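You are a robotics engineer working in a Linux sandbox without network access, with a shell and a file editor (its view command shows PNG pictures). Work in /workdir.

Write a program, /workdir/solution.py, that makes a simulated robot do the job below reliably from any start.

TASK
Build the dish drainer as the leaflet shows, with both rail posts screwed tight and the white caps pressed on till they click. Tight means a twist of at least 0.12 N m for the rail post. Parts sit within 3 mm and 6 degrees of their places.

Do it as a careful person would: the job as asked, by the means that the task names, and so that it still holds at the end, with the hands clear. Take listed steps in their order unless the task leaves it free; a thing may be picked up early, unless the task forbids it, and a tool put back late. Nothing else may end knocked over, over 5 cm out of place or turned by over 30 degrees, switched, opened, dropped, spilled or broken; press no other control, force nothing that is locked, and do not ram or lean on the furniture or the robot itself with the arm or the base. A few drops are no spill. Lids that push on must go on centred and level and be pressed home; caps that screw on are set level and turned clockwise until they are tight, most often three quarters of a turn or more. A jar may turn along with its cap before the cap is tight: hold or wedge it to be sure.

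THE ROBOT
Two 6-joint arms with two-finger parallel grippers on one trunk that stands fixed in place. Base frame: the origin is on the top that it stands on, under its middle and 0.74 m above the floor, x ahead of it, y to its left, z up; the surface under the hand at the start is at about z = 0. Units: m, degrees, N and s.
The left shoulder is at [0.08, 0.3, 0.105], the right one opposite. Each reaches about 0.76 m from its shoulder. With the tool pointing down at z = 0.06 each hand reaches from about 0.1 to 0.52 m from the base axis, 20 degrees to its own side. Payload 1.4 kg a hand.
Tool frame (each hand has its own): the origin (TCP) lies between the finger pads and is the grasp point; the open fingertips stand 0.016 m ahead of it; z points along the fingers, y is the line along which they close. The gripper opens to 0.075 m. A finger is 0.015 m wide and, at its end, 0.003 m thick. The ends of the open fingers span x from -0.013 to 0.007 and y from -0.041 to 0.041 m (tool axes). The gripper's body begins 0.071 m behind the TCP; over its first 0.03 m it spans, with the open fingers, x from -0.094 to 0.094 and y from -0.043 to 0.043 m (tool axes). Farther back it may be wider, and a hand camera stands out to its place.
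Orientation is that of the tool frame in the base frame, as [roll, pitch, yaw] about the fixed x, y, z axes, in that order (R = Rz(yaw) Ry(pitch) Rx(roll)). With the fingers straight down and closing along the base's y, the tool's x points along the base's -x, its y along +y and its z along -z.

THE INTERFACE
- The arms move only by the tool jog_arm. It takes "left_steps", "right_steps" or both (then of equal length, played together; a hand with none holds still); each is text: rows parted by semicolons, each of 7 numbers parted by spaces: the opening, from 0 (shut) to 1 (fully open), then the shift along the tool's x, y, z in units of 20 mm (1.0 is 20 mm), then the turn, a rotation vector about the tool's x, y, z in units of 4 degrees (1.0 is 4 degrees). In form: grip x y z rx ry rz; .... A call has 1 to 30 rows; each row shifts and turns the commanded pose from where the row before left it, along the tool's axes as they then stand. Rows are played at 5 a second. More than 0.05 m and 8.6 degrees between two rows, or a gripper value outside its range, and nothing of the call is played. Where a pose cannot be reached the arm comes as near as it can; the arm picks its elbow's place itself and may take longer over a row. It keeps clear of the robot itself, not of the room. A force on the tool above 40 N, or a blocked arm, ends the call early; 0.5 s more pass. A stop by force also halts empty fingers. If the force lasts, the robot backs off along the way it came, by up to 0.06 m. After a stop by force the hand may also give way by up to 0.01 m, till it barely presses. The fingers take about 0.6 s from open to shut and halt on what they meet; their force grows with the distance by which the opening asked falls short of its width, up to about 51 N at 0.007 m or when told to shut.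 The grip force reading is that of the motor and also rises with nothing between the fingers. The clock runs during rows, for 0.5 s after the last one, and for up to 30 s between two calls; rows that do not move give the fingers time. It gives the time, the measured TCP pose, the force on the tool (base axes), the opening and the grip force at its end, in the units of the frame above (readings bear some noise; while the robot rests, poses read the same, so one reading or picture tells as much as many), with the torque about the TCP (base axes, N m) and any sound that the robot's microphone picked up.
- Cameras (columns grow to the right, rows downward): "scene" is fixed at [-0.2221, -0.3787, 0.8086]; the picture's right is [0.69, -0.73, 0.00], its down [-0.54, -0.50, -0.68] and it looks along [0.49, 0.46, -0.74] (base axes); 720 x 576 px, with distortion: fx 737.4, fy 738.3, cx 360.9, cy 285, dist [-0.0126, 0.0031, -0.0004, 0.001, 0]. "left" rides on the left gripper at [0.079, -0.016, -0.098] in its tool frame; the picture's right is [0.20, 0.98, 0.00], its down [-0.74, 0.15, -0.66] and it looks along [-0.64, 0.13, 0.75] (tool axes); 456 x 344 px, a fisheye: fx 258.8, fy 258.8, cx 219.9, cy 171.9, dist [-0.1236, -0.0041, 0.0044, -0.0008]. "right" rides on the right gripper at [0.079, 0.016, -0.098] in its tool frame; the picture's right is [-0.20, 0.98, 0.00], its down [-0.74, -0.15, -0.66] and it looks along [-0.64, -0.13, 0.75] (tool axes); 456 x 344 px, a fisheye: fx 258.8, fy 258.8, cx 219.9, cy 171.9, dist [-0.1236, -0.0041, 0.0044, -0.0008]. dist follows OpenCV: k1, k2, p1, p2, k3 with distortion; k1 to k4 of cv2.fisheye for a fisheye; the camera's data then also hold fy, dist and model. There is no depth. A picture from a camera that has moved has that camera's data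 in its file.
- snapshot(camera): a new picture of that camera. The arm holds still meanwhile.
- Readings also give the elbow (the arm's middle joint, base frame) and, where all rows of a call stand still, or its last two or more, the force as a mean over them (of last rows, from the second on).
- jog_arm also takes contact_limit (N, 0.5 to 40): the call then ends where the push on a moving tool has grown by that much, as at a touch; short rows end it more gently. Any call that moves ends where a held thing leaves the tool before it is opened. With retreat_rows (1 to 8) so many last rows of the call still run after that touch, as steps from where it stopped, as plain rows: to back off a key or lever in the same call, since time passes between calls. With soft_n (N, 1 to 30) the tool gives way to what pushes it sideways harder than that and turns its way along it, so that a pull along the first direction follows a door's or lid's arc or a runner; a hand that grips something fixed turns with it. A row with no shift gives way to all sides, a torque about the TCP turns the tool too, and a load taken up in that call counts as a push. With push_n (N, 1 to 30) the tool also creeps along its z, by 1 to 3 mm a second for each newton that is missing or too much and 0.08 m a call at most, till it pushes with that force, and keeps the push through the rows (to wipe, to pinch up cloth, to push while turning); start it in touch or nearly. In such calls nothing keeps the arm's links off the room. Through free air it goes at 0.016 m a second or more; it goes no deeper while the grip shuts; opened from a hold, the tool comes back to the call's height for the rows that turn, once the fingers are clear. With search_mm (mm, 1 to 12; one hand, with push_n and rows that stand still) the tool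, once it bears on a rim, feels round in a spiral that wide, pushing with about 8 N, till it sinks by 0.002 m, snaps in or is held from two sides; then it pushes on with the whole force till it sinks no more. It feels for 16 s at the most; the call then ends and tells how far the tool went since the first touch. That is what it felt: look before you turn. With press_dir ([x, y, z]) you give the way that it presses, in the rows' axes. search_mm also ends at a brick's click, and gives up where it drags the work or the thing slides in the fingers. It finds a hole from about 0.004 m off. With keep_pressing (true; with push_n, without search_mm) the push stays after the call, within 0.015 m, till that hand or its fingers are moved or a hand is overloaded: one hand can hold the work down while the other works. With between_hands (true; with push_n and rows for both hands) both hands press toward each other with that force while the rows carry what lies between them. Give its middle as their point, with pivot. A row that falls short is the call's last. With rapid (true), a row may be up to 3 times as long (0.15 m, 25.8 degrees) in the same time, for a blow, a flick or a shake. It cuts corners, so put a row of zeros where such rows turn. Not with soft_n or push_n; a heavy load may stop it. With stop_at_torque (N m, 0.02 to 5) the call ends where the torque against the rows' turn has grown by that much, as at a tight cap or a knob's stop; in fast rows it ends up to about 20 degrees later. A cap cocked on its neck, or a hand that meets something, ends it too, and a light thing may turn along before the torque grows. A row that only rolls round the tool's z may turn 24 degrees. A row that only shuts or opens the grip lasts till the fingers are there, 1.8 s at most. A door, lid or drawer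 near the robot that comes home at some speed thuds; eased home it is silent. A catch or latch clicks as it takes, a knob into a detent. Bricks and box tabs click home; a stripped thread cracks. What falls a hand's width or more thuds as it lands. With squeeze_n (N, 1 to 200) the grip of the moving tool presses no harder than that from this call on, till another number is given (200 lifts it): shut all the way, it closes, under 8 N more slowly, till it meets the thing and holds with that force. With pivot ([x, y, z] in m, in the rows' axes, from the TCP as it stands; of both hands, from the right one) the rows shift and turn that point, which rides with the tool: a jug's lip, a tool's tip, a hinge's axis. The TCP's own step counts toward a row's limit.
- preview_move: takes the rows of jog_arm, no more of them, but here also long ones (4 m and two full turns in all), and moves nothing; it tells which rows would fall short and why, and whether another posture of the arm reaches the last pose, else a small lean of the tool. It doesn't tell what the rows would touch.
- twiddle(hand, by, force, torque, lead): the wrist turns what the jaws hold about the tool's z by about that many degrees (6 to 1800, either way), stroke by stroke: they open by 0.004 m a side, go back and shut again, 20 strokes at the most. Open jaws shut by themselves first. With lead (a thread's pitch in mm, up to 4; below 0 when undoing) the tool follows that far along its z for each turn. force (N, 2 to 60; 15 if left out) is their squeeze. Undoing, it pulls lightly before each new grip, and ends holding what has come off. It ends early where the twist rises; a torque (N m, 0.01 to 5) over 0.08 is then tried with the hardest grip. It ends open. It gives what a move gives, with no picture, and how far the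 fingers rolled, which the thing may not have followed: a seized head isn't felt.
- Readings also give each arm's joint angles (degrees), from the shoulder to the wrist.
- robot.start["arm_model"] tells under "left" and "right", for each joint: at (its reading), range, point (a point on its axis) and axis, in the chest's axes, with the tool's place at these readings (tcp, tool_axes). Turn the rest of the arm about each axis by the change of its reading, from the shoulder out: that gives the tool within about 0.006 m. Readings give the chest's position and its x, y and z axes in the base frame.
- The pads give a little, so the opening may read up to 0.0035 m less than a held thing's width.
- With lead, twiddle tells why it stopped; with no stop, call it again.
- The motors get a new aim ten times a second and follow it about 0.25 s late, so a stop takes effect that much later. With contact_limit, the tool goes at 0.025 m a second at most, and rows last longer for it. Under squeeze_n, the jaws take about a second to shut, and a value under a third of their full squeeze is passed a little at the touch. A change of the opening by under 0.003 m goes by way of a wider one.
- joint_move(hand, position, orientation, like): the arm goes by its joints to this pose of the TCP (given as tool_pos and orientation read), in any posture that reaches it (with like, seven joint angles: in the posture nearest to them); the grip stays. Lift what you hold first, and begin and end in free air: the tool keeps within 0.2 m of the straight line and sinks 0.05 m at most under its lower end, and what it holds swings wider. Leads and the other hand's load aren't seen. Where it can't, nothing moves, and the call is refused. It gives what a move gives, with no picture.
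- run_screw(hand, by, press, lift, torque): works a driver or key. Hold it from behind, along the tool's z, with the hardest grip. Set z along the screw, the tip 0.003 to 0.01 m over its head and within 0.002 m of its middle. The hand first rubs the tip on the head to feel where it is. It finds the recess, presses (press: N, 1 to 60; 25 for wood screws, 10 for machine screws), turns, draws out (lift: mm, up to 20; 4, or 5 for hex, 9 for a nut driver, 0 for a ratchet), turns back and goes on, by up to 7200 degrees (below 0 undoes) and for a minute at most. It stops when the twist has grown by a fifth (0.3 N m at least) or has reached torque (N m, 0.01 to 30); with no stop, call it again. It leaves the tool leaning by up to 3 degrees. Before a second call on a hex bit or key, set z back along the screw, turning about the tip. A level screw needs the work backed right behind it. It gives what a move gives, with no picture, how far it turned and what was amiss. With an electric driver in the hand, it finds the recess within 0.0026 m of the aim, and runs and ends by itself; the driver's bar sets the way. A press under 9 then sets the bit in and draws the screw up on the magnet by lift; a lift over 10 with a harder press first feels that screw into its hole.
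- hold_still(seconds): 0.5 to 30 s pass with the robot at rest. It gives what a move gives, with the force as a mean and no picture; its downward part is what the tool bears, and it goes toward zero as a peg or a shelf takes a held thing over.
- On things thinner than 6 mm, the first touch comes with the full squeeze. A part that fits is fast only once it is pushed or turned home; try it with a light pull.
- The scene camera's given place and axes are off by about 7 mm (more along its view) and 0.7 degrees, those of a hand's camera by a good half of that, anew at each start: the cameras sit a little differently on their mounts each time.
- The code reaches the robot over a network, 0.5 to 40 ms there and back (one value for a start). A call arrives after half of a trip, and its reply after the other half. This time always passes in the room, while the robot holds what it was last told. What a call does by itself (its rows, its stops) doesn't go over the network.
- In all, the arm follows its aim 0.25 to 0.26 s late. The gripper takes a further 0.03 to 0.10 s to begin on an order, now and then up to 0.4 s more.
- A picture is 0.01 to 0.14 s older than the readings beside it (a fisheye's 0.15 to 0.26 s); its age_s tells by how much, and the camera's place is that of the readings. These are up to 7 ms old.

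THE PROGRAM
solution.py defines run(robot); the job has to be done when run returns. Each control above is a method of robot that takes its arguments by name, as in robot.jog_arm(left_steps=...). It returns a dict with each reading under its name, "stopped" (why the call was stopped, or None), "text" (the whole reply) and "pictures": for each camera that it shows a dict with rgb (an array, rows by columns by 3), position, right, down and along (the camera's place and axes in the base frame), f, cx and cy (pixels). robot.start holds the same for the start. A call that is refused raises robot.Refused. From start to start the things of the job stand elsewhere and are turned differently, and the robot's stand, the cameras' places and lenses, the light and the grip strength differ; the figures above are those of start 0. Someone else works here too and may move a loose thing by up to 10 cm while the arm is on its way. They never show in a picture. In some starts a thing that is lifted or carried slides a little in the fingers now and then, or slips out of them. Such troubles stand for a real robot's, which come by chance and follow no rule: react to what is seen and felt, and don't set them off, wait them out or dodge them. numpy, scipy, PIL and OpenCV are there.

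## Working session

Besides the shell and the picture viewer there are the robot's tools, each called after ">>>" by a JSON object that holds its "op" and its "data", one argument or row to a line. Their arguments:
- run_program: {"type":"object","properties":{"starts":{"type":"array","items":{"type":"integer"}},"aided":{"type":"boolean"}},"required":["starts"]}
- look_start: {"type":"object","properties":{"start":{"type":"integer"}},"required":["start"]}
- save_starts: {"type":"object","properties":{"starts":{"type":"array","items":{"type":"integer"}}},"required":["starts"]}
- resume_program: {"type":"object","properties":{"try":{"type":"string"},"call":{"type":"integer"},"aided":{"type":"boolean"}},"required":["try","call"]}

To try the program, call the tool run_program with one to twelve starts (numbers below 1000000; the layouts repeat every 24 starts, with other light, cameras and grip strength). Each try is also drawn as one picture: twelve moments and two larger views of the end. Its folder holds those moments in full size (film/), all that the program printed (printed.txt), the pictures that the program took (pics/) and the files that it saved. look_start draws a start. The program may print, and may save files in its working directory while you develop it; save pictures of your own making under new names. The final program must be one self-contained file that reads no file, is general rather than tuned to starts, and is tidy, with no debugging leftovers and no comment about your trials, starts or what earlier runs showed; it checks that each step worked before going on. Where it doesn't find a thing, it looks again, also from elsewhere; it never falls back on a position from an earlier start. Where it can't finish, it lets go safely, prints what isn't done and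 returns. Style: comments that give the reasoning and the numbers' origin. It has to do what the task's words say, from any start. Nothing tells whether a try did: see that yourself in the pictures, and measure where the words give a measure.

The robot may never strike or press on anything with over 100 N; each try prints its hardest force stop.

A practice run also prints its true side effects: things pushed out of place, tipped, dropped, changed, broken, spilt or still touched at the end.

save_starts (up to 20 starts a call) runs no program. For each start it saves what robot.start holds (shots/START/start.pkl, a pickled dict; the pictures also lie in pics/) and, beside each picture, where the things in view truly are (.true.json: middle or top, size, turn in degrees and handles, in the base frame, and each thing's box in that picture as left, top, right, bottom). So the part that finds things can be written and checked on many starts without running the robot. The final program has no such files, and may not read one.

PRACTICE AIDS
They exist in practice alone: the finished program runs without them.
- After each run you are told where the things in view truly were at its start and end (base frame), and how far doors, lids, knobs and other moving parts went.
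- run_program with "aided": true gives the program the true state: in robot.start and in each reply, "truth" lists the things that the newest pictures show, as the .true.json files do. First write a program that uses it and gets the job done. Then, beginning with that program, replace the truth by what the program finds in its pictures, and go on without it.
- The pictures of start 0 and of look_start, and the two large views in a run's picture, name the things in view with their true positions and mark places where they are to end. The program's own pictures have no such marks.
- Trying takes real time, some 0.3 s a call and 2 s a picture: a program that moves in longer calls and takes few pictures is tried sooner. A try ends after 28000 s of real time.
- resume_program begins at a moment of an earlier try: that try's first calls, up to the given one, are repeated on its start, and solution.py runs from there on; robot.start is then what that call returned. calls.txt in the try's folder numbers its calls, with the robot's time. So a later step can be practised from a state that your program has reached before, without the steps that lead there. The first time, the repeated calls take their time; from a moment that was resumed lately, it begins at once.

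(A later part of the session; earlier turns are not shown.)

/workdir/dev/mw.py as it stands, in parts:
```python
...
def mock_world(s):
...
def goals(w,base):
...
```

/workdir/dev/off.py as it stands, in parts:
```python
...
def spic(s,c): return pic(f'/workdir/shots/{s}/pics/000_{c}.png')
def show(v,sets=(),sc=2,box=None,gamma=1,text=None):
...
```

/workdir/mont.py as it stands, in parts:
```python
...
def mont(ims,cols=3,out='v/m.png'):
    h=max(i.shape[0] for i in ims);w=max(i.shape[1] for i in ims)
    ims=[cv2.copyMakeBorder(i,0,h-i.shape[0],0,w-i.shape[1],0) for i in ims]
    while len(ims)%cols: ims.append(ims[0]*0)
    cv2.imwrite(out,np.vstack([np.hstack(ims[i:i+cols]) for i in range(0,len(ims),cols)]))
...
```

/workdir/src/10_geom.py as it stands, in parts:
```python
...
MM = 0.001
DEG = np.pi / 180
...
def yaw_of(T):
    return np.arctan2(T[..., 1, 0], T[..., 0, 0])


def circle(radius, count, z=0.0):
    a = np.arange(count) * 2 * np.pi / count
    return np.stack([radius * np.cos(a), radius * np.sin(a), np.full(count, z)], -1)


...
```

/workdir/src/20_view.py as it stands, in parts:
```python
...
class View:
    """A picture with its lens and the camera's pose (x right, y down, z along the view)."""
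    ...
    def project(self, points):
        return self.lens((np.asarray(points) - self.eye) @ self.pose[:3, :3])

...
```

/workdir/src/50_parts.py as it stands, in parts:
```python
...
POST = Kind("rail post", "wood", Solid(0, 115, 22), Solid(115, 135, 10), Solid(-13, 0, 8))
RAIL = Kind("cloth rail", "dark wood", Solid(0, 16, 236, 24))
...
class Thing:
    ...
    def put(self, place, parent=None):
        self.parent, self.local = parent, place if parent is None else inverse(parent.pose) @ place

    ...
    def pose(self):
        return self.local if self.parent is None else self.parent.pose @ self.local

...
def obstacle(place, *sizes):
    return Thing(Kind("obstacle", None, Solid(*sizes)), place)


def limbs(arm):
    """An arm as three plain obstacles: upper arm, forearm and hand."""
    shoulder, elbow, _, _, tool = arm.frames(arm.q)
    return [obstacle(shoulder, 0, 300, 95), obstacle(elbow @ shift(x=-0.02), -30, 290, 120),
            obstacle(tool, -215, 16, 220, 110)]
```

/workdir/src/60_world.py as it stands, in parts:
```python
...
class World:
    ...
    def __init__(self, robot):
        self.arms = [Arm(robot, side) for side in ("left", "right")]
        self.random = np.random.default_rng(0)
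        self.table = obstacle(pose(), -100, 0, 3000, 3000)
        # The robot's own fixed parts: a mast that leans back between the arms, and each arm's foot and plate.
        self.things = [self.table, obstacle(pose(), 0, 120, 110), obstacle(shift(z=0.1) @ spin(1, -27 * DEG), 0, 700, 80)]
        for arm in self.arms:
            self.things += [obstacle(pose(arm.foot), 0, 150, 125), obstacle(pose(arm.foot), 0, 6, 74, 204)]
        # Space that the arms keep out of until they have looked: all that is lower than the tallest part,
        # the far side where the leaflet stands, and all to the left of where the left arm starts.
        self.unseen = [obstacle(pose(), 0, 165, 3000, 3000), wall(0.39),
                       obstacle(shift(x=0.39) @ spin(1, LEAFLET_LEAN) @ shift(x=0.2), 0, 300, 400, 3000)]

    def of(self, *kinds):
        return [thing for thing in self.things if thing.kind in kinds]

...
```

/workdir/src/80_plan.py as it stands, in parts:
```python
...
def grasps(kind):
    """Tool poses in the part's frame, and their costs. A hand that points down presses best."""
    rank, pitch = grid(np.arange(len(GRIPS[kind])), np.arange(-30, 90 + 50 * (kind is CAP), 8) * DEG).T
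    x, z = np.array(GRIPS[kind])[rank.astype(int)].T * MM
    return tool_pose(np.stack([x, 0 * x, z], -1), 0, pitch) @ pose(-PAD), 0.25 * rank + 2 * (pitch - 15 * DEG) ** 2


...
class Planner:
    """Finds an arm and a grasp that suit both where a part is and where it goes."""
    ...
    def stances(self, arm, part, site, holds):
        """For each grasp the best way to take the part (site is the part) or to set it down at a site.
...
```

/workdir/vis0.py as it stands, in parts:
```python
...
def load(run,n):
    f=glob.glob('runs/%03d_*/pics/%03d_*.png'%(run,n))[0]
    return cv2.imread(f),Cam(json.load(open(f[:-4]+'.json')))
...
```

```bash
cd /workdir && cat src/75_survey.py src/80_plan.py; cat dev/s1.py dev/logwrap.py dev/mock.py dev/mw.py
```

```text
# ---------------------------------------------------------------- taking stock

class Survey:
    """Finds the things of the job and enters them in the world."""

    def __init__(self, world, eyes):
        self.world, self.eyes, self.base = world, eyes, None
        cells = grid(*[np.arange(low + 0.06, high, 0.04) for low, high in WORK_AREA], [0.0])
        cells[::2, 2] = CUP.high
        self.cells = cells

    def first_look(self):
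        world, eyes = self.world, self.eyes
        if not any(eyes.calibrate(eyes.tour(world.arms, self.cells, count)) for count in (10, 6)):
            raise Setback("the base is nowhere to be seen")
        self.base = world.add(Thing(BASE, eyes.calibration.board))
        for arm in world.arms:
            if not any(eyes.calibrate(eyes.tour([arm], apply(self.base.pose, HOLES), 4)) > 1 for _ in range(2)):
                raise Setback(f"the {arm.side} camera does not make out the base")
        self.base.put(eyes.calibration.board)
        eyes.balance()
        self.find_leaflet(eyes.views)
        for kind in (LONG_HOLDER, SHORT_HOLDER, RAIL, CUP, CAP, CAP, CAP):
            self.find(kind, eyes.views)
        self.find_clutter(eyes.views)

    def find_leaflet(self, views):
        """The leaflet stands somewhere close behind the base, as a tent."""
        x, y = self.base.pose[:2, 3]
        leaflet = self.world.add(Thing(LEAFLET, shift(x + 0.14, y) @ spin(1, LEAFLET_LEAN)))
        for search in (0.1, 0.01):
            place, support = self.eyes.fit(leaflet, views, search)
            leaflet.put(place)
        trace('leaflet', place[:3, 3], yaw_of(place) / DEG, support)
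        self.world.add(obstacle(place @ shift(z=LEAFLET.high) @ spin(1, -2 * LEAFLET_LEAN), -297, -8, 2, 410))

    def find(self, kind, views):
        best = (0, None)
        for score, place in self.eyes.guesses(kind, pose(), views, 1 if kind in SLOTS else 6):
            thing = Thing(kind, place)
            if kind in SLOTS:
                return self.fill(thing, views) if score > 0.25 else None
            place, support = self.eyes.fit(thing, views, 5 * MM)
            trace('  guess', kind.name, score, support, place[:2, 3] * 1000)
            if support > max(best[0], 0.65):
                best = support, Thing(kind, place)
            if support > 0.8:
                break
        return best[1] and self.world.add(best[1])

    def fill(self, holder, views):
        """Enters a holder with those of its parts that show in it, trying it both ways round."""
        world, trials = self.world, []
        holder.put(self.eyes.fit(holder, views, 8 * MM)[0])
        for turn in (0, np.pi)[:1 + (holder.kind is SHORT_HOLDER)]:
            parts = [Thing(kind, holder.pose @ spin(2, turn) @ pose(np.array(at) * MM), holder) for kind, at in SLOTS[holder.kind]]
            world.things += [holder] + parts
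            holder.put(self.eyes.fit(holder, views, 4 * MM)[0])
            trials.append(([self.eyes.fit(part, views, 2 * MM)[1] for part in parts], parts))
            del world.things[-len(parts) - 1:]
            trace('  holder', holder.pose[:2, 3] * 1000, yaw_of(holder.pose) / DEG, np.array(trials[-1][0]))
        supports, parts = max(trials, key=lambda trial: sum(trial[0]))
        world.things += [holder] + [part for part, support in zip(parts, supports) if support > 0.3]
        return holder

    def find_clutter(self, views):
        """Whatever else stands on the table becomes an obstacle: blobs that no picture sees the bare table through."""
        solid = self.eyes.top_view(views, "anything", 0.05) > 0.7
        depth = distance_transform_edt(np.pad(solid, 1))[1:-1, 1:-1] * CELL
        known = [thing for thing in self.world.things if thing is not self.world.table]
        while depth.max() > 12 * MM:
            i, j = np.unravel_index(depth.argmax(), depth.shape)
            place, radius = shift(*(WORK_AREA[:, 0] + np.array([i, j]) * CELL)), min(depth[i, j], 0.04)
            cv2.circle(depth, (int(j), int(i)), int(1.7 * radius / CELL), 0.0, -1)
            if self.world.distances(place[:3, 3] + np.outer([0.01, 0.1], EZ), known, 0.05).min() > 0.04:
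                self.world.add(obstacle(place, 0, 100, 2 * radius / MM + 6))


# ---------------------------------------------------------------- choosing grasps

PAD = np.array([-1, 0, 8]) * MM                                 # the middle of the pads' ends, in tool axes
FINGERTIPS = np.array([(7, 0, 16), (-5, 0, 16), (-56, 0, -43)]) * MM
PLAY = 19 * MM          # how much wider than a part the jaws open; the cup leaves no more
HOVER = 50 * MM         # from this far above a grasp the fingers are clear of the part
# Where a part may be gripped (x and z in mm), best first.
GRIPS = {POST: [(0, 97), (0, 85), (0, 70)], CUP: [(0, 86), (0, 76)], CAP: [(0, 10)],
         PLATE_PEG: [(0, 80), (0, 66)], GLASS_PEG: [(0, 119), (0, 104), (0, 88)],
         RAIL: [(x, 10) for x in (0, -25, 25, -50, 50, -75, 75)]}
# The lean with which a part is offered to its hole, and the axis of that lean.
LEANS = {POST: (1, 12 * DEG), PLATE_PEG: (1, 12 * DEG), GLASS_PEG: (1, 12 * DEG), CAP: (1, 12 * DEG),
         CUP: (1, 6 * DEG), RAIL: (0, 10 * DEG)}
GOOD, RELAY_COST = 5.0, 3.0     # a cost that needs no bettering, and the cost of setting a part down on the way


def grip_width(kind):
    return 2 * kind.half[1]


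def grasps(kind):
    """Tool poses in the part's frame, and their costs. A hand that points down presses best."""
    rank, pitch = grid(np.arange(len(GRIPS[kind])), np.arange(-30, 90 + 50 * (kind is CAP), 8) * DEG).T
    x, z = np.array(GRIPS[kind])[rank.astype(int)].T * MM
    return tool_pose(np.stack([x, 0 * x, z], -1), 0, pitch) @ pose(-PAD), 0.25 * rank + 2 * (pitch - 15 * DEG) ** 2


def twins(kind, place):
    """All the poses in which a part looks the same."""
    turns = spin(2, np.arange(0, 360, 12 if kind.round else 180) * DEG)
    if kind in (PLATE_PEG, GLASS_PEG) and place[2, 2] < 0.8:
        turns = np.r_[turns, shift(z=kind.high) @ spin(1, np.pi) @ turns]
    return place @ turns


def leaning(kind, share):
    """A lean about the middle of the part's lower end."""
    axis, angle = LEANS[kind]
    return shift(z=kind.low) @ spin(axis, share * angle) @ shift(z=-kind.low)


class Site(Thing):
    """A place for a part; depth is how far it goes into, or over, what it stands on."""

    def __init__(self, kind, place, parent=None, depth=0.0, final=False):
        super().__init__(kind, place, parent)
        self.depth, self.final = depth, final


class Planner:
    """Finds an arm and a grasp that suit both where a part is and where it goes."""

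    def __init__(self, world):
        self.world = world

    def strain(self, arm, tools, opening, ignore=()):
        """A cost for each tool pose that grows as room and joint travel run out; infinite where they have."""
        q = arm.joints_for(tools)
        room, cost = arm.room(q), np.full(len(tools), np.inf)
        able = room > 2.5 * DEG
        if able.any():
            gaps = self.world.gaps(arm, q[able], opening, ignore)
            gaps[:, :-2 * len(FINGER_BALLS)] -= 6 * MM     # only the fingers' place is known to a millimetre or two
            least = gaps.min(1)
            cost[able] = (np.where(least > MM, 10 * np.exp(-least / (3 * MM)), np.inf) + 0.03 * np.exp(-gaps / 0.01).sum(1)
                          + 4 * np.exp(-room[able] / (4 * DEG)) + 0.8 * q[able, 4] ** 2 + 0.1 * q[able, 5] ** 2)
        return cost

    def stances(self, arm, part, site, holds):
        """For each grasp the best way to take the part (site is the part) or to set it down at a site.

        Gives the costs, the part's poses, and the sides (1 or -1) toward which it has room to lean.
        """
        kind, places = part.kind, twins(part.kind, site.pose)
        hold, turn = grid(np.arange(len(holds)), np.arange(len(places))).T
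        tools, width = places[turn] @ holds[hold], grip_width(kind)
        floor = apply(site.pose, kind.skin())[:, 2].min()
        low = np.maximum(floor + 8 * MM - apply(tools, FINGERTIPS)[..., 2].min(1), 0)
        cost = np.where((np.abs(tools[:, 2, 1]) < 0.2) & (tools[:, 2, 2] < 0) & (low < 16 * MM)
                        & (arm.room(arm.solve(tools)) > -5 * DEG), 0, np.inf)
        ignore, side = [] if site is part else [part], np.ones(len(tools))

        def strain(poses, opening, ignore):
            costs, live = cost.copy(), np.isfinite(cost)
            if live.any():
                costs[live] = np.maximum(cost[live], self.strain(arm, poses[live], opening, ignore))
            return costs

        top = HOVER if site is part else max(site.depth + 10 * MM, 30 * MM)
        for rise in (top + 0 * low, low, (low + top) / 2):
            cost = strain(shift(z=rise) @ tools, width + PLAY, ignore)
        cost = strain(shift(z=low) @ tools, width, [part])
        if site is not part and site.final and kind is POST:
            cost = strain(shift(z=5 * MM) @ places[turn] @ spin(2, -FIRST_TURN) @ holds[hold], width + PLAY, ignore)
        if site is not part and site.depth:
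            others, both = [t for t in self.world.around(arm, ignore) if t.kind is not BASE and t is not site.parent], []
            for way in (1, -1):
                leant = shift(z=site.depth + 6 * MM) @ places @ leaning(kind, way)
                free = self.world.distances(apply(leant, kind.skin()), others, FAR).min(1) > 3 * MM
                both.append(np.where(free[turn], strain(leant[turn] @ holds[hold], width, ignore), np.inf))
            cost, side = np.min(both, 0), 1 - 2 * np.argmin(both, 0)
        # The camera should see the part from just above the place.
        spot = apply(site.pose, kind.middle)
        rays = (shift(z=top) @ tools @ arm.mount)[:, :3, 3] - spot
        cost = cost + 1.5 * (self.world.depths(spot, unit(rays), self.world.around(arm, [part]), 4 * MM) < norm(rays))
        best = cost.reshape(len(holds), -1).argmin(1) + np.arange(len(holds)) * len(places)
        return cost[best], places[turn[best]], side[best]

    def relays(self, part):
        """Places where a part can be left to be taken anew: free holes of the base, or free spots of the table."""
        world, kind, base = self.world, part.kind, self.world.of(BASE)[0]
        if kind in (POST, PLATE_PEG, GLASS_PEG):
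            drop = 0 if kind is POST else PEG_DEPTH
            sites = [Site(kind, base.pose @ pose(hole - drop * EZ), base, drop - kind.low) for hole in HOLES[:13]]
        else:
            spots = grid(np.arange(0.08, 0.3, 0.03), np.arange(-0.2, 0.25, 0.03), np.arange(0, 3 - 2.9 * kind.round, 0.39))
            sites = [Site(kind, flat_pose(*spot)) for spot in spots]
        others = [thing for thing in world.things if thing not in (part, world.table, sites[0].parent)]
        gaps = world.distances(apply(np.array([site.pose for site in sites]), kind.skin()), others, FAR).min(1)
        sites = [site for site, gap in zip(sites, gaps) if gap > 15 * MM and norm(site.middle - part.middle) > 0.01]
        return [sites[k] for k in world.random.permutation(len(sites))]

    def plan(self, parts, goal):
        """The first carry that brings one of the parts nearer to the goal: (part, arm, its pose to grasp it by, grasp, site)."""
        holds, liking = grasps(goal.kind)
        arms, offers, starts = self.world.arms, [], {}
        ends = {arm: liking + self.stances(arm, parts[0], goal, holds)[0] for arm in arms}

        def offer(part, arm, site, onward):
            costs, places, _ = starts[part, arm]
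            k = (costs + onward).argmin()
            offers.append(((costs + onward)[k], (part, arm, places[k], holds[k], site)))

        def best():
            return min(offers, key=lambda each: each[0])

        for part in parts:
            for arm in arms:
                starts[part, arm] = self.stances(arm, part, part, holds)
                offer(part, arm, goal, ends[arm])
            if best()[0] < GOOD:
                break
        if best()[0] > GOOD + RELAY_COST:
            part = min(starts, key=lambda key: (starts[key][0] + liking).min())[0]
            for count, site in enumerate(self.relays(part)[:60]):
                there = {arm: self.stances(arm, part, site, holds)[0] for arm in arms}
                rest = RELAY_COST + min((there[arm] + ends[arm]).min() for arm in arms)
                for arm in arms:
                    offer(part, arm, site, liking + there[arm] + rest)
                if best()[0] < GOOD + RELAY_COST + 0.5 * count:
                    break
        self.cost = best()[0]
        if np.isinf(best()[0]):
            trace('no plan', [round(float(s[0].min()), 1) for s in starts.values()], [round(float(e.min()), 1) for e in ends.values()])
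            raise Setback(f"no grasp brings the {goal.kind.name} to its place")
        return best()[1]
G={}
def main(robot):
    w=World(robot)
    for a in w.arms:
        print(a.find_mount(robot.start['pictures'][a.side]))
        a.move(a.aims(np.linspace(a.q,PARKED,11)[1:]))
    e=Eyes(w,robot.start['pictures']);s=Survey(w,e);G.update(w=w,e=e,s=s);s.first_look()


import pickle, time, sys, os, glob, json, traceback
np.set_printoptions(precision=2, suppress=True, linewidth=200)
RESUME = None
ROBOT = []
def trace(*a): print('[%d]' % (len(ROBOT[-1].log) - 1) if ROBOT else '', *['%.2f' % x if isinstance(x, (float, np.floating)) else x for x in a])
def load_log(d):
    out = []
    with open(d + '/log.pkl', 'rb') as f:
        try:
            while True: out.append(pickle.load(f))
        except EOFError: pass
    if isinstance(out[0], list):
        out = out[0]; fs = sorted(glob.glob(d + '/pics/*.png'), key=lambda f: int(os.path.basename(f).split('_')[0]))
        def P(f): return dict(json.load(open(f[:-4] + '.json')), rgb=np.fromfile(f, np.uint8))
        out[0][2]['pictures'] = {f.split('_')[-1][:-4]: P(f) for f in fs[:3]}; fs = fs[3:]
        for e in out:
            if e[0] == 'snapshot': e[2]['pictures'] = {e[1]['camera']: P(fs.pop(0))}
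    return out
def pack(r): return dict(r, pictures={k: dict(p, rgb=cv2.imencode('.png', np.asarray(p['rgb'])[..., ::-1])[1]) for k, p in r.get('pictures', {}).items()})
def unpack(r): return dict(r, pictures={k: dict(p, rgb=cv2.imdecode(p['rgb'], 1)[..., ::-1].copy()) for k, p in r.get('pictures', {}).items()})
class End(BaseException): pass
class Logged:
    """Logs calls; first replays `past` (a loaded log)."""
    def __init__(s, robot, past=()):
        ROBOT.append(s); s.r = robot; s.past = past; s.log = []; s.f = open('log.pkl', 'wb') if robot else None
        s.Refused = robot.Refused if robot else type('Refused', (Exception,), {})
        s.start = unpack(past[0][2]) if past else robot.start
        s.add(past[0] if past else ('start', {}, pack(robot.start)))
    def add(s, e):
        s.log.append(e)
        if s.f: pickle.dump(e, s.f); s.f.flush()
    def __getattr__(s, name):
        if name.startswith('__'): raise AttributeError(name)
        def call(**kw):
            if len(s.log) < len(s.past):
                e = s.past[len(s.log)]; assert e[0] == name, (len(s.log), e[0], name); s.add(e)
                if isinstance(e[2], str): raise s.Refused(e[2])
                if len(s.log) == len(s.past): print('--- live from here')
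                return unpack(e[2])
            if not s.r: raise End()
            t = time.time()
            try: r = getattr(s.r, name)(**kw)
            except s.Refused as e:
                s.add((name, kw, str(e))); raise
            s.add((name, kw, dict(pack(r), real=time.time() - t)))
            return r
        return call
def run(robot):
    out = sys.stdout; sys.stdout = open('out.txt', 'w', buffering=1); t = time.time()
    try: main(Logged(robot, load_log('/workdir/runs/' + RESUME[0])[:RESUME[1] + 1] if RESUME else ()))
    except Exception: traceback.print_exc(file=sys.stdout); raise
    finally: print('real', round(time.time() - t), 'cpu', round(time.process_time())); sys.stdout.close(); sys.stdout = out
class Mock:
    """Ideal kinematic robot (pictures are the start's)."""
    class Refused(Exception): pass
    def __init__(s,n):
        s.start=pickle.load(open(f'/workdir/shots/{n}/start.pkl','rb'));s.st={k:v for k,v in s.start.items() if k!='pictures'};s.st.update(stopped=None,text='');s.log=[0]
        s.T={h:pose(s.st[h+'_tool_pos'],Rotation.from_euler('xyz',s.st[h+'_orientation'],degrees=True).as_matrix()) for h in('left','right')}
        s.arm={h:Arm(s,h) for h in s.T};s.q={h:a.q.copy() for h,a in s.arm.items()}
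    def rep(s,dt):
        s.st['clock']+=dt;s.log.append(0)
        for h in s.T:
            T=s.arm[h].frames(s.q[h])[-1]
            s.st[h+'_tool_pos']=T[:3,3].tolist();s.st[h+'_orientation']=Rotation.from_matrix(T[:3,:3]).as_euler('xyz',degrees=True).tolist()
        return dict(s.st)
    def pull(s,h): a=s.arm[h].solve(s.T[h]);s.q[h]=np.clip(s.q[h],a-FRICTION,a+FRICTION)
    def jog_arm(s,**kw):
        for h in s.T:
            if h+'_steps' in kw:
                rows=kw[h+'_steps'].split(';')
                for row in rows:
                    v=np.array(row.split(),float);s.T[h]=s.T[h]@nudge(np.r_[v[1:4]*.02,v[4:]*4*DEG]);s.st[h+'_gripper_width']=v[0]*.075;s.pull(h)
        return s.rep(.5+.2*len(rows))
    def joint_move(s,hand,position,orientation):
        s.T[hand]=pose(position,Rotation.from_euler('xyz',orientation,degrees=True).as_matrix());s.pull(hand);return s.rep(1)
    def snapshot(s,camera): s.rep(0);s.snaps=getattr(s,'snaps',0)+1;return dict(pictures=s.start['pictures'])
exec(open('/workdir/dev/mock.py').read())
CAPS={1:[(120,71),(33,109),(532,-104)],2:[(100,114),(435,-173),(375,-265)],6:[(137,-120),(70,42),(451,-153)],9:[(185,-169),(102,-8),(235,-220)],13:[(205,-135),(12,-195),(31,-78)],17:[(151,50),(206,-24),(211,146)],19:[(105,83),(140,206),(242,-226)],8:[(181,95),(60,86),(103,172)],11:[(183,-230),(207,86),(145,-25)],16:[(134,211),(555,-115),(220,-119)],22:[(157,170),(131,117),(110,-44)],23:[(380,-77),(230,12),(66,-51)],0:[(175,50),(120,-10),(210,-130)]}
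def mock_world(s):
    robot=Mock(s);w=World(robot);tr=truth(s)
    for a in w.arms: a.move(a.aims(np.linspace(a.q,PARKED,11)[1:]))
    P=lambda t,z=0:flat_pose(*t['centre'][:2],t['yaw']*DEG,z);get=lambda n:[t for t in tr if t['name']==n]
    base=w.add(Thing(BASE,P(get('drainer base')[0])));w.add(Thing(RAIL,P(get('cloth rail')[0])));w.add(Thing(CUP,P(get('cutlery cup')[0])))
    for kind,name in((LONG_HOLDER,'plate peg'),(SHORT_HOLDER,'glass peg')):
        ts=get(name);yaw=(ts[0]['yaw']+90)*DEG if ts else 0;c=apply(spin(2,-yaw),np.array([t['centre'] for t in ts] or [(.33,base.pose[1,3]-.25,0)]))
        o=(c[:,0].min()+.09,c[:,1].min()+.027) if kind is LONG_HOLDER else (c[:,0].min()+.05,c[0,1]-.025)
        T=spin(2,yaw)@shift(*o) if s!=20 or kind is LONG_HOLDER else flat_pose(.3,-.233,0)
        h=w.add(Thing(kind,T));w.things+=[Thing(k,T@pose(np.array(at)*MM),h) for k,at in SLOTS[kind]]
    for x,y in CAPS.get(s,[]): w.add(Thing(CAP,shift(x*MM,y*MM)))
    x=apply(base.pose,BASE.skin())[:,0].max()+.015
    w.add(Thing(LEAFLET,shift(x,base.pose[1,3]+{13:-.08,23:-.03,2:-.05,17:.04,19:.04}.get(s,0))@spin(1,LEAFLET_LEAN)))
    w.unseen=[wall(max(.44,.02+max(apply(t.pose,t.kind.skin())[:,1].max() for t in w.things if t.kind.colour)))]
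    return w,base
def goals(w,base):
    B=base.pose;far=lambda ks:sorted(ks,key=lambda k:-apply(B,HOLES[k])[0])
    for k in sorted(POST_HOLES,key=lambda k:-apply(B,HOLES[k])[1]): yield Site(POST,B@pose(HOLES[k]),base,.013,True)
    yield Site(RAIL,B@pose(HOLES[13:].mean(0)+.115*EZ),base,.02,True)
    yield Site(CUP,B@pose(RECESS-CUP_DEPTH*EZ),base,CUP_DEPTH,True)
    for row in(BACK_ROW,FRONT_ROW):
        for k in sorted(row,key=lambda k:apply(B,HOLES[k])[1]): yield Site(PLATE_PEG,B@pose(HOLES[k]-PEG_DEPTH*EZ),base,PEG_DEPTH,True)
    for k in far(GLASS_HOLES): yield Site(GLASS_PEG,B@pose(HOLES[k]-PEG_DEPTH*EZ),base,PEG_DEPTH,True)
    for g in sorted(w.of(GLASS_PEG),key=lambda g:-g.pose[0,3]): yield Site(CAP,g.pose@shift(z=.135-CAP_DEPTH),g,CAP_DEPTH,True)
def plan_all(s):
    w,base=mock_world(s);pl=Planner(w);o=[];t=time.time()
    for g in goals(w,base):
        parts=sorted([p for p in w.of(g.kind) if not p.fitted],key=lambda p:norm(p.middle[:2]-[.15,.05]))
        txt=g.kind.name.split()[-1][:2] if g.kind not in(PLATE_PEG,GLASS_PEG) else g.kind.name[0]
        for leg in range(3*bool(parts)):
            try: part,arm,place,hold,site=pl.plan(parts,g)
            except Setback: txt+=':FAIL';part,site=parts[0],g
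            else: txt+=':%s%d/%.0f'%(arm.side[0].upper(),round(np.arctan2(hold[0,2],-hold[2,2])/DEG),pl.cost)
            part.put(site.pose,site.parent);parts=[part]
            if site is g: part.fitted=True;break
        o.append(txt)
    print(s,*o,'%.0fs'%(time.time()-t),flush=True)
```

```bash
cd /workdir && cat dev/off.py dev/sv.py; cat dev/e4.py dev/e6.py; cat /tmp/b.py
```

```text
import glob,json,pickle,sys,os,time
sys.path.insert(0,'/workdir')
for _f in sorted(glob.glob('/workdir/src/*.py')): exec(compile(open(_f).read(),_f,'exec'))
from mont import mont
np.set_printoptions(precision=2,suppress=True,linewidth=200)
STARTS=[i for i in range(24) if i not in(18,21)]
def pic(f):
    d=json.load(open(f[:-4]+'.json'));d['rgb']=cv2.imread(f)[...,::-1].copy();return d
def rundir(run): return glob.glob('/workdir/runs/%03d_*'%run)[0] if isinstance(run,int) else '/workdir/runs/'+run
def rpic(run,n): return pic(glob.glob(rundir(run)+'/pics/%03d_*.png'%n)[0])
def spic(s,c): return pic(f'/workdir/shots/{s}/pics/000_{c}.png')
def show(v,sets=(),sc=2,box=None,gamma=1,text=None):
    im=(255*(np.clip(v.rgb[...,::-1],0,255)/255)**gamma).astype(np.uint8);o=np.zeros(2)
    if box is not None:
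        x0,y0,x1,y1=[int(b) for b in box];im=cv2.copyMakeBorder(im,300,300,300,300,0)[y0+300:y1+300,x0+300:x1+300];o=np.array([x0,y0])
    im=cv2.resize(im,None,fx=sc,fy=sc,interpolation=cv2.INTER_CUBIC)
    for pts,col in zip(sets,[(0,255,0),(0,0,255),(255,255,0),(255,0,255),(0,255,255),(255,0,0)]*9):
        for p in np.reshape(pts,(-1,2)):
            if np.all(np.abs(p)<3000): cv2.circle(im,tuple(int(round(c*16)) for c in((p-o+.5)*sc-.5)),16,col,-1,cv2.LINE_AA,4)
    if v.fisheye: im=im[::-1,::-1].copy()
    if text: cv2.putText(im,str(text),(3,14),0,0.5,(0,255,255),1)
    return im
exec(open('/workdir/dev/logwrap.py').read())
def Replay(run,upto=10**9): return Logged(None,load_log(rundir(run))[:upto+1])
def v8():
    V=pickle.load(open('/workdir/dev/v8.pkl','rb'));out={}
    for k,vs in V.items():
        for i,d in enumerate(vs):
            P=d['pose'];v=View(dict(rgb=d['rgb'],f=d['f'][0],fy=d['f'][1],cx=d['c'][0],cy=d['c'][1],model='fisheye',dist=d['dist'],right=P[:3,0],down=P[:3,1],along=P[:3,2],position=P[:3,3]));v.open=d['open'];out[k+str(i)]=v
    return out
def ortho(v,T,u,w,res=0.25,step=10,gamma=0.8):
    """picture of plane T (x right,y up) over ranges u,w in mm"""
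    us=np.arange(u[0],u[1],res);ws=np.arange(w[1],w[0],-res)
    P=np.stack(np.broadcast_arrays(us[None],ws[:,None],0.),-1)*MM
    px=v.project(apply(T,P.reshape(-1,3))).reshape(len(ws),len(us),2).astype(np.float32)
    im=cv2.remap(v.rgb,px[...,0],px[...,1],cv2.INTER_CUBIC)[...,::-1];im=(255*(np.clip(im,0,255)/255)**gamma).astype(np.uint8).copy()
    if step:
        for a in range(int(np.ceil(u[0]/step))*step,int(u[1]),step):
            x=int(round((a-u[0])/res))
            if (a//step)%2==0: cv2.putText(im,str(a),(x-8,10),0,0.35,(0,255,255),1)
            for b in range(int(np.ceil(w[0]/step))*step,int(w[1]),step):
                y=int(round((w[1]-b)/res));cv2.circle(im,(x,y),1,(255,255,0),-1)
                if (b//step)%2==0: cv2.putText(im,str(b),(0,y+4),0,0.35,(0,255,255),1)
    return im
def replay_views(run,*files,quiet=True):
    import io,contextlib
    for f in files: exec(compile(open('/workdir/dev/'+f).read(),f,'exec'),globals())
    ALL=[];_l=Arm.look
    def lk(s,*a,**k): v=_l(s,*a,**k);v.call=len(s.robot.log)-1;ALL.append(v);return v
    Arm.look=lk
    with contextlib.redirect_stdout(io.StringIO() if quiet else sys.stdout):
        try: main(Replay(run))
        except (End,AssertionError): pass
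    Arm.look=_l
    return ALL
def side(v,p,u,w,res,step=10):
    d=p-v.eye;az=np.arctan2(d[1],d[0])
    return ortho(v,flat_pose(p[0],p[1],az-np.pi/2,p[2])@spin(0,np.pi/2),u,w,res,step)
def truth(s):
    out={}
    for f in glob.glob(f'/workdir/shots/{s}/pics/*.true.json'):
        for t in json.load(open(f))['things']: out[(t['name'],tuple(t.get('centre',())))]=t
    return list(out.values())
def snaps(run,sel=None,sc=1,cols=4,gamma=1):
    ims=[]
    for i,(n,kw,r) in enumerate(load_log(rundir(run))):
        if n=='snapshot' and (sel is None or i in sel):
            ims.append(show(View(list(unpack(r)['pictures'].values())[0]),sc=sc,text=f"{i} {kw['camera']}",gamma=gamma))
    mont(ims,cols)
def survey_views(run):
    log=load_log(rundir(run));robot=Logged(None,log);w=World(robot);e=Eyes(w,robot.start['pictures'])
    for a in w.arms: a.find_mount(robot.start['pictures'][a.side])
    for i,(n,kw,r) in enumerate(log):
        if i==0: continue
        if n=='snapshot': e.look(w.arms[kw['camera']=='right']).call=i
        else:
            getattr(robot,n)(**kw)
            for a in w.arms: a.note(r)
    return w,e
S8=[1,2,6,9,13,17,19,20]
def offline_survey(run):
    w,e=survey_views(run);V=e.views;e.views=[]
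    def tour(arms,points,count):
        out=[V.pop(0) for _ in range(min(count,len(V)))]
        for v in out: v.pose=v.arm.true_pose(v.q)@v.arm.mount
        e.views+=out;return out
    e.tour=tour;s=Survey(w,e);s.first_look();return w,e,s
def plan_view(w,e,text=''):
    xs=np.arange(.68,-.16,-.002);ys=np.arange(.66,-.5,-.002);P=grid(xs,ys,[0.02]);st=[]
    for v in e.views:
        px=v.project(P);c=sample(v.rgb,px);c[~v.shows(px)]=np.nan;st.append(c)
    import warnings;warnings.simplefilter('ignore')
    im=np.nan_to_num(np.nanmedian(st,0)).reshape(len(xs),len(ys),3)[...,::-1].astype(np.uint8).copy();cv2.putText(im,str(text),(3,18),0,0.7,(0,255,255),2)
    for t in w.things[1:]:
        p=apply(t.pose,t.kind.skin());px=np.stack([(.66-p[:,1])/.002,(.68-p[:,0])/.002],-1)
        cv2.polylines(im,[cv2.convexHull(np.round(px).astype(np.int32))],True,(0,0,255) if t.kind.colour is None else (255,255,0),1)
    return im
RESUME=('010_start0',25)
def main(robot):
    L,cal=setupL(robot)
    go(L,(.3,.26,.15),10,20,opening=.04)
    peg=flat_pose(.260,.326,0,.006);G=tool_pose(apply(peg,np.array([0,0,.080])),10*DEG,30*DEG)
    line(L,shift(z=.05)@G,still=3);L.look();settle(L,G,tol=1*MM);L.look();grip(L,0);rep(L,'gripped');inhand=inverse(L.tool)@peg;tip=inhand[:3,3].copy();print('tip',tip*1000);tip[1]=0
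    L.look();line(L,shift(z=.03)@G,step=.006,still=0);line(L,shift(z=.11)@G,still=3);rep(L,'lifted');L.look()
    def over(B,k,dx,dy,dz,tilt=0):
        T=tool_pose((0,0,0),-20*DEG,(30-tilt)*DEG);T[:3,3]=apply(B,HOLES[k])+apply(spin(2,-20*DEG),np.array([dx,dy,dz])*MM)-T[:3,:3]@tip;return T
    def where(t): print(len(robot.log)-1,t,'TIP',apply(spin(2,20*DEG),apply(L.tool,tip)-apply(B,HOLES[1]))*1000,'tilt %.1f'%(30-np.arccos(-L.tool[2,2])/DEG),'F',L.force,'dq',(L.q-L.aim)/DEG,L.reply.get('sound'))
    line(L,over(cal.board,1,0,0,80),still=0);line(L,over(cal.board,1,0,0,10),still=3);B=sight(L,cal)
    tip=tip+np.array([0,0,.8])*MM
    def play(P,still=1): L.jog(L.rows(list(L.joints_for(np.array([over(B,1,*p) for p in P+P[-1:]*still])))))
    for tilt,dy in((12,0),(12,2),(-12,0),(-12,-2)):
        s=np.sign(tilt)
        line(L,over(B,1,-2.5*s,dy,5,tilt));where(('start',tilt,dy))
        line(L,over(B,1,-2.5*s,dy,-3,tilt),step=.003);where('down')
        play([(x*s,dy,-10,tilt) for x in(0,2,4,6,8,10)]);where('drag');L.look()
        play([(8*s,dy+w,-12,tilt*f) for f,w in zip((.8,.6,.4,.2,0,0),(4,-4,4,-4,4,0))]);where('upright')
        play([(0,dy,z,0) for z in(-15,-20,-25)]);where('push');L.look()
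        play([(0,0,z,0) for z in(-10,0,10,20)]);where('up')
RESUME=('013_start0',155)
def more(robot,L,R,cal,inhand,B):
    v=VIEWS['board'][-1];inhand[1,3]=0
    inhand=inverse(R.tool)@fit_rod(v,R.tool@inhand,.011,0,.07,.095);tip=apply(inhand,np.array([0,0,-.013]));H=apply(B,HOLES[14])
    pit=np.arctan2(-inhand[0,2],-inhand[2,2])/DEG;print('tip',tip*1000,pit)
    def over(dx,dy,dz,tilt=0,az=40):
        T=tool_pose((0,0,0),az*DEG,(pit-tilt)*DEG);T[:3,3]=H+apply(spin(2,az*DEG),np.array([dx,dy,dz])*MM)-T[:3,:3]@tip;return T
    for az in range(-60,130,20): print(az,R.joints_for(over(0,0,0,0,az))/DEG)
    def where(t): print(len(robot.log)-1,t,'TIP',apply(spin(2,-40*DEG),apply(R.tool,tip)-H)*1000,'lean',(R.tool@inhand)[:2,2]/DEG,'az %.1f'%(np.arctan2(-R.tool[0,1],R.tool[1,1])/DEG),'F',R.force,R.reply['right_wrist_torque'],'dq',(R.q-R.aim)/DEG,R.width,[(k,x) for k,x in extra(R.reply).items() if 'allow' not in k])
    def play(P,still=1,F=0,o=None): R.jog(R.rows([lean_on(R,q,tip,-F*EZ) for q in R.joints_for(np.array([over(*p) for p in P+P[-1:]*still]))],o))
    tilt,dy,s=-12,0,-1
    line(R,over(-2.5*s,dy,5,tilt));line(R,over(-2.5*s,dy,4,tilt));where(('start',tilt,dy))
    line(R,over(-2.5*s,dy,-3,tilt),step=.003,still=2);where('down');R.look()
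    play([(x*s,dy,-10,tilt) for x in(0,3,6,9)]);where('drag');R.look()
    play([(8*s,dy+w,-12,tilt*f) for f,w in zip((.8,.6,.4,.2,0,0),(4,-4,4,-4,4,0))]);where('upright');R.look()
    play([(0,0,-8)],2,F=6);where('push');R.look()
    if (apply(R.tool,tip)-H)[2]>-.0025: return
    az=40
    for k in range(8):
        z=(apply(R.tool,tip)-H)[2]*1000
        play([(0,0,z,0,a) for a in np.arange(az,-21,-6)],1,F=6);where('turned');R.look()
        play([(0,0,z,0,-20)],1,o=.045);play([(0,0,z,0,a) for a in np.arange(-20,71,7.5)],0);az=70;line(R,over(0,0,z,0,az));where('back');R.look();grip(R,0)
    for k,sq in enumerate([12]*8+[8,20,30,50]):
        z=-8
        if k: grip(R,0,squeeze_n=sq)
        else: grip(R,.03);line(R,over(0,0,z,0,az));grip(R,0,squeeze_n=sq)
        play([(3,0,z,0,a) for a in np.arange(az,24,-7.5)],0,F=2);where(('half',sq,R.reply['right_gripper_force']))
        play([(3,0,z,0,a) for a in np.arange(25,-21,-7.5)],0,F=2);where('turned')
        play([(0,0,z,0,-20)],1,o=.035);play([(0,0,z,0,a) for a in np.arange(-20,71,7.5)],0);line(R,over(0,0,z,0,az));v=R.look()
        T,_,h=fit_board(v,B);B=T;H=apply(T,HOLES[14])
        x,_,h=fit_edges(v,lambda x:rod_outline(v.eye,T@pose(HOLES[14]+x),.005,.12,.136,(False,True)),[.0005,.0005,.005],None)
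        print('   top',136+x[2]*1000,h.mean(),'board',T[:2,3]*1000,yaw_of(T)/DEG)
exec(open('/workdir/dev/off.py').read());exec(open('/workdir/dev/mw.py').read())
for s in (STARTS[int(sys.argv[1])::2] if len(sys.argv)==2 else map(int,sys.argv[2:])): plan_all(s)
```

View /workdir/start0/pics/000_scene.png

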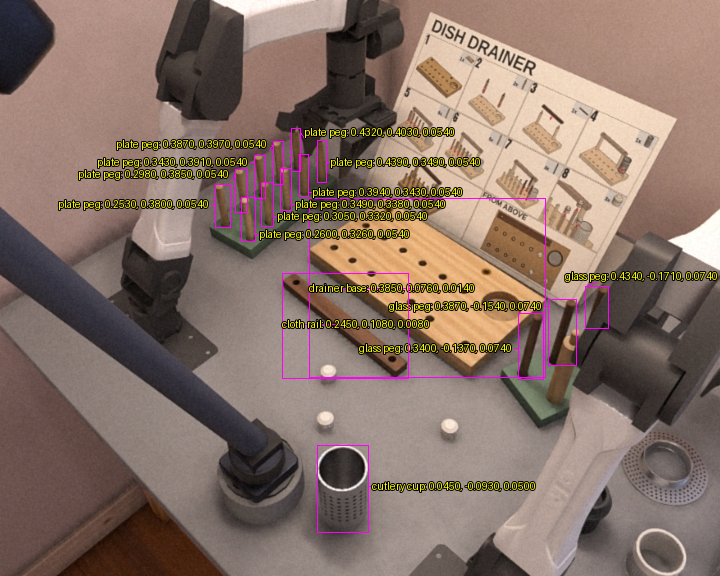

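```bash
cd /workdir && cat > /tmp/a.py <<'E'
exec(open('/workdir/dev/off.py').read())
ims=[]
for s in (11,17):
    v=View(spic(s,'scene'))
    sets=[v.project(circle(r*MM,40,z*MM)+[.06,.3,0]) for r,z in((42,10),(42,55),(62,60),(62,150))]
    ims.append(show(v,sets,sc=2,box=(0,120,400,480),gamma=.7))
mont(ims,2)
import pickle
st=pickle.load(open('/workdir/shots/11/start.pkl','rb'));print(st['arm_model']['left']['point'], st.keys())
E
python3 /tmp/a.py
```

```text
[[0.06, 0.3, -0.0409], [0.08, 0.2998, 0.0], [0.08, 0.2998, 0.0], [0.1905, 0.2989, 0.2398], [0.4425, 0.2968, 0.2522], [0.4816, 0.2965, 0.178], [0.4419, 0.2964, 0.1429]] dict_keys(['stopped', 'text', 'clock', 'left_tool_pos', 'left_orientation', 'left_ft_force', 'left_wrist_torque', 'left_gripper_width', 'left_gripper_force', 'left_joint angles', 'left_elbow', 'right_tool_pos', 'right_orientation', 'right_ft_force', 'right_wrist_torque', 'right_gripper_width', 'right_gripper_force', 'right_joint angles', 'right_elbow', 'chest position', 'chest axes', 'pictures', 'arm_model'])
```

View /workdir/v/m.png

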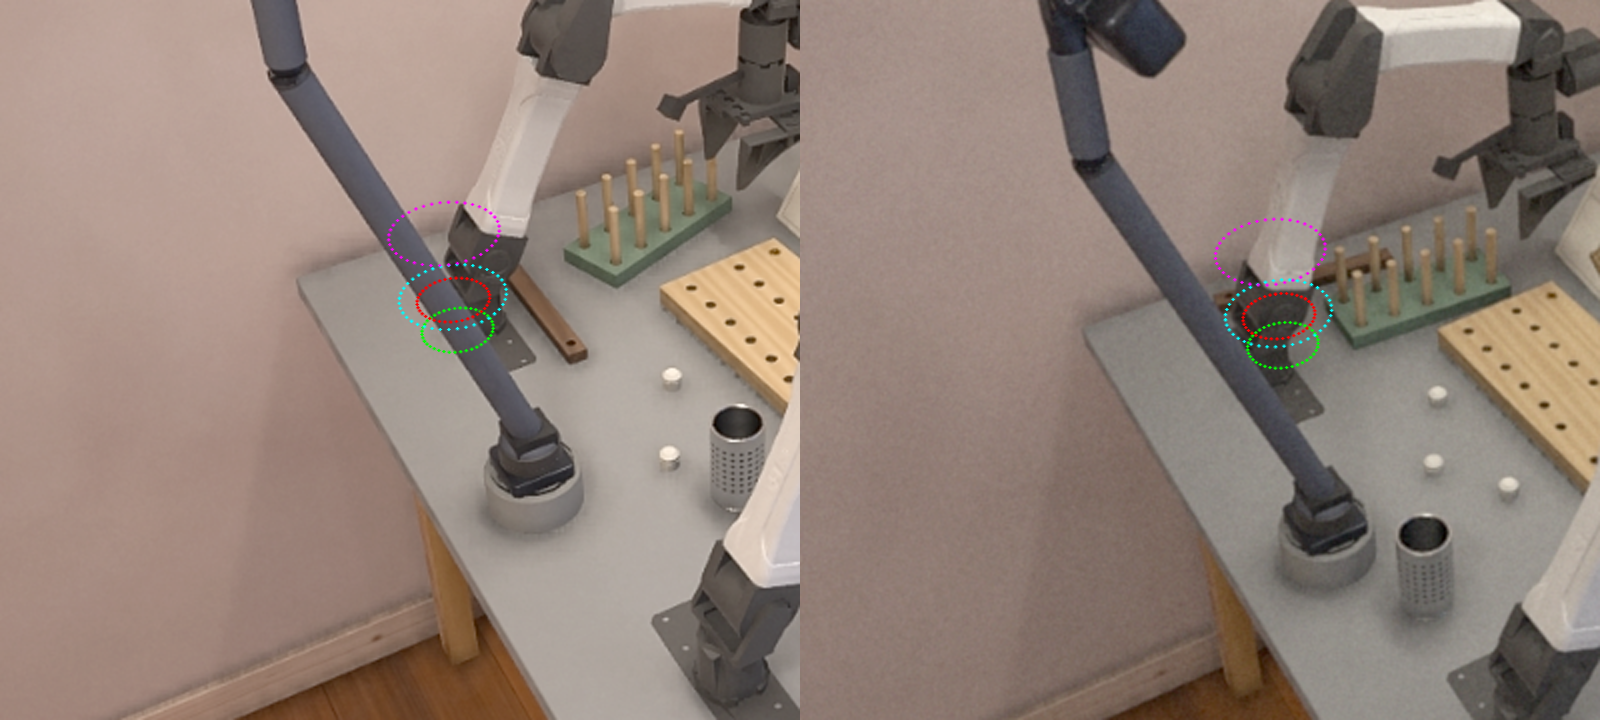

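```bash
cd /workdir && python3 - <<'E'
import re
p='src/60_world.py';s=open(p).read()
s=s.replace("obstacle(pose(arm.foot), 0, 150, 125)","obstacle(pose(arm.foot), 0, 120, 85)");open(p,'w').write(s)
p='src/50_parts.py';s=open(p).read()
s=s.replace("obstacle(shoulder, 0, 300, 95)","obstacle(shoulder, -45, 300, 95)");open(p,'w').write(s)
p='src/80_plan.py';s=open(p).read()
s=s.replace("(0, -25, 25, -50, 50, -75, 75)","(0, -25, 25, -50, 50, -75, 75, -100, 100)");open(p,'w').write(s)
E
cat > /tmp/a.py <<'E'
exec(open('/workdir/dev/off.py').read());exec(open('/workdir/dev/mw.py').read())
for s in (11,17):
    w,base=mock_world(s);pl=Planner(w);r=w.of(RAIL)[0];holds,lik=grasps(RAIL)
    gs=goals(w,base)
    for i in range(2):
        g=next(gs);p=[p for p in w.of(POST) if not p.fitted][0];p.put(g.pose,base);p.fitted=True
    g=next(gs)
    print(s,r.pose[:2,3],yaw_of(r.pose)/DEG)
    for a in w.arms:
        c,pp,_=pl.stances(a,r,r,holds);e=pl.stances(a,r,g,holds)[0]
        print(a.side);print(np.c_[np.minimum(c,99).reshape(9,-1),np.zeros(9),np.minimum(e,99).reshape(9,-1)].astype(int))
E
python3 /tmp/a.py
```

```text
11 [0.13 0.29] 90.0
left
[[99 99 99 99 99 99 99 99 99 99 99 99 99 99 99  0  2  1 99 99 99 99 99  2  0  0  0  1  2 99 99]
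 [99 99 99 99 99 99 99 99 99 99 99 99 99 99 99  0  2  1 99 99 99 99 99  2  0  0  0  1  2 99 99]
 [99 99 99 99 99 99 99 99 99 99 99 99 99 99 99  0  0  1 99 99 99 99 99 99  0  1 99 99 99 99 99]
 [99 99 99 99 99 99 99 99 99 99 99 99 99 99 99  0  2 99 99 99 99 99 99 99  1  0  0  2  4 99 99]
 [99 99 99 99 99 99 99 99 99 99 99 99 99 99 99  0  1  1 99 99 99 99 99 99  0 99 99 99 99 99 99]
 [99 99 99 99 99 99 99 99 99 99 99 99 99 99 99  0 99 99 99 99 99 99 99 99  1  1  1  3  9 99 99]
 [99 99 99 99 99 99 99 99 99 99 99 99 99 99 99  0  1  2 99 99 99 99 99 99  0  0 99 99 99 99 99]
 [99 99 99 99 99 99 99 99 99 99 99 99 99 99 99  0 99 99 99 99 99 99 99 99 99  2  4  4 99 99 99]
 [99 99 99 99 99 99 99 99 99 99 99 99 99 99 99  0  2 99 99 99 99 99 99 99  1  1  1  1  2  2  3]]
right
[[99 99 99 99 99 99 99 99 99 99 99 99 99 99 99  0 99 99 99 99 99 99 99 99 99 99 99  0  1  6 99]
 [99 99 99 99 99 99 99 99 99 99 99 99 99 99 99  0 99 99 99 99 99 99 99 99 99 99  0  0  0  5 99]
 [99 99 99 99 99 99 99 99 99 99 99 99 99 99 99  0 99 99 99 99 99 99 99 99 99 99 99 99 99 99 99]
 [99 99 99 99 99 99 99 99 99 99 99 99 99 99 99  0 99 99 99 99 99 99 99 99 99 99  0  2  2  3  5]
 [99 99 99 99 99 99 99 99 99 99 99 99 99 99 99  0 99 99 99 99 99 99 99 99 99 99 99 99 99 99 99]
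 [99 99 99 99 99 99 99 99 99  0 99 99 99 99 99  0 99 99 99 99 99 99 99 99 99  1  1  5  4  4 99]
 [99 99 99 99 99 99 99 99 99 99 99 99 99 99 99  0 99 99 99 99 99 99 99 99 99 99 99 99 99 99  2]
 [99 99 99 99 99 99 99  1  0  0 99 99 99 99 99  0 99 99 99 99 99 99 99 99 99  1  8 99 99 99 99]
 [99 99 99 99 99 99 99 99 99 99 99 99 99 99 99  0  3 99 99 99 99 99 99 99 99 99 99 99  1  1  1]]
17 [0.18 0.43] -6.0
left
[[99 99 99 99 99 99 99 99 99 99 99 99 99 99 99  0  2  1 99 99 99 99 99  2  0  0  0  1  2 99 99]
 [99 99 99 99 99 99 99 99 99 99 99 99 99 99 99  0  1  1 99 99 99 99 99 99  1  0  0  1  8 99 99]
 [99 99 99 99 99 99 99 99 99 99 99 99 99 99 99  0  0  1 99 99 99 99 99  2  0  1 99 99 99 99 99]
 [99 99 99 99 99 99 99 99 99 99 99 99 99 99 99  0  1  2 99 99 99 99 99 99  1  1  1  2  5 99 99]
 [99 99 99 99 99 99 99 99 99 99 99 99 99 99 99  0  1  1 99 99 99 99 99 99  0 99 99 99 99 99 99]
 [99 99 99 99 99 99 99 99 99 99 99 99 99 99 99  0 99 99 99 99 99 99 99 99 99  2  2  3 99 99 99]
 [99 99 99 99 99 99 99 99 99 99 99 99 99 99 99  0  1 99 99 99 99 99 99 99  0  1 99 99 99 99 99]
 [99 99 99 99 99 99 99 99 99 99 99 99 99 99 99  0 99 99 99 99 99 99 99 99 99 99 99 99 99 99 99]
 [99 99 99 99 99 99 99 99 99 99 99 99 99 99 99  0 99 99 99 99 99 99 99 99  1  1  1  1  2  2 99]]
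right
[[99 99 99 99 99 99 99 99 99 99 99 99 99 99 99  0 99 99 99 99 99 99 99 99 99 99  0  0  1  7 99]
 [99 99 99 99 99 99 99 99 99 99 99 99 99 99 99  0 99 99 99 99 99 99 99 99 99 99  0  0  0  4 99]
 [99 99 99 99 99 99 99 99 99 99 99 99 99 99 99  0 99 99 99 99 99 99 99 99 99 99 99 99 99 99 99]
 [99 99 99 99 99 99 99 99 99 99 99 99 99 99 99  0 99 99 99 99 99 99 99 99 99  2  0  2  2  2  4]
 [99 99 99 99 99 99 99 99 99 99 99 99 99 99 99  0 99 99 99 99 99 99 99 99 99 99 99 99 99 99 99]
 [99 99 99 99 99 99 99 99 99 99 99 99 99 99 99  0 99 99 99 99 99 99 99 99 99  0  0  2  3  4  5]
 [99 99 99 99 99 99 99 99 99 99 99 99 99 99 99  0 99 99 99 99 99 99 99 99 99 99 99 99 99 99  1]
 [99 99 99 99 99 99 99 99 99 99 99 99 99 99 99  0 99 99 99 99 99 99 99 99 99  1  2 99 99 99 99]
 [99 99 99 99 99 99 99 99 99 99 99 99 99 99 99  0 99 99 99 99 99 99 99 99 99 99 99 99  1  1  1]]
```

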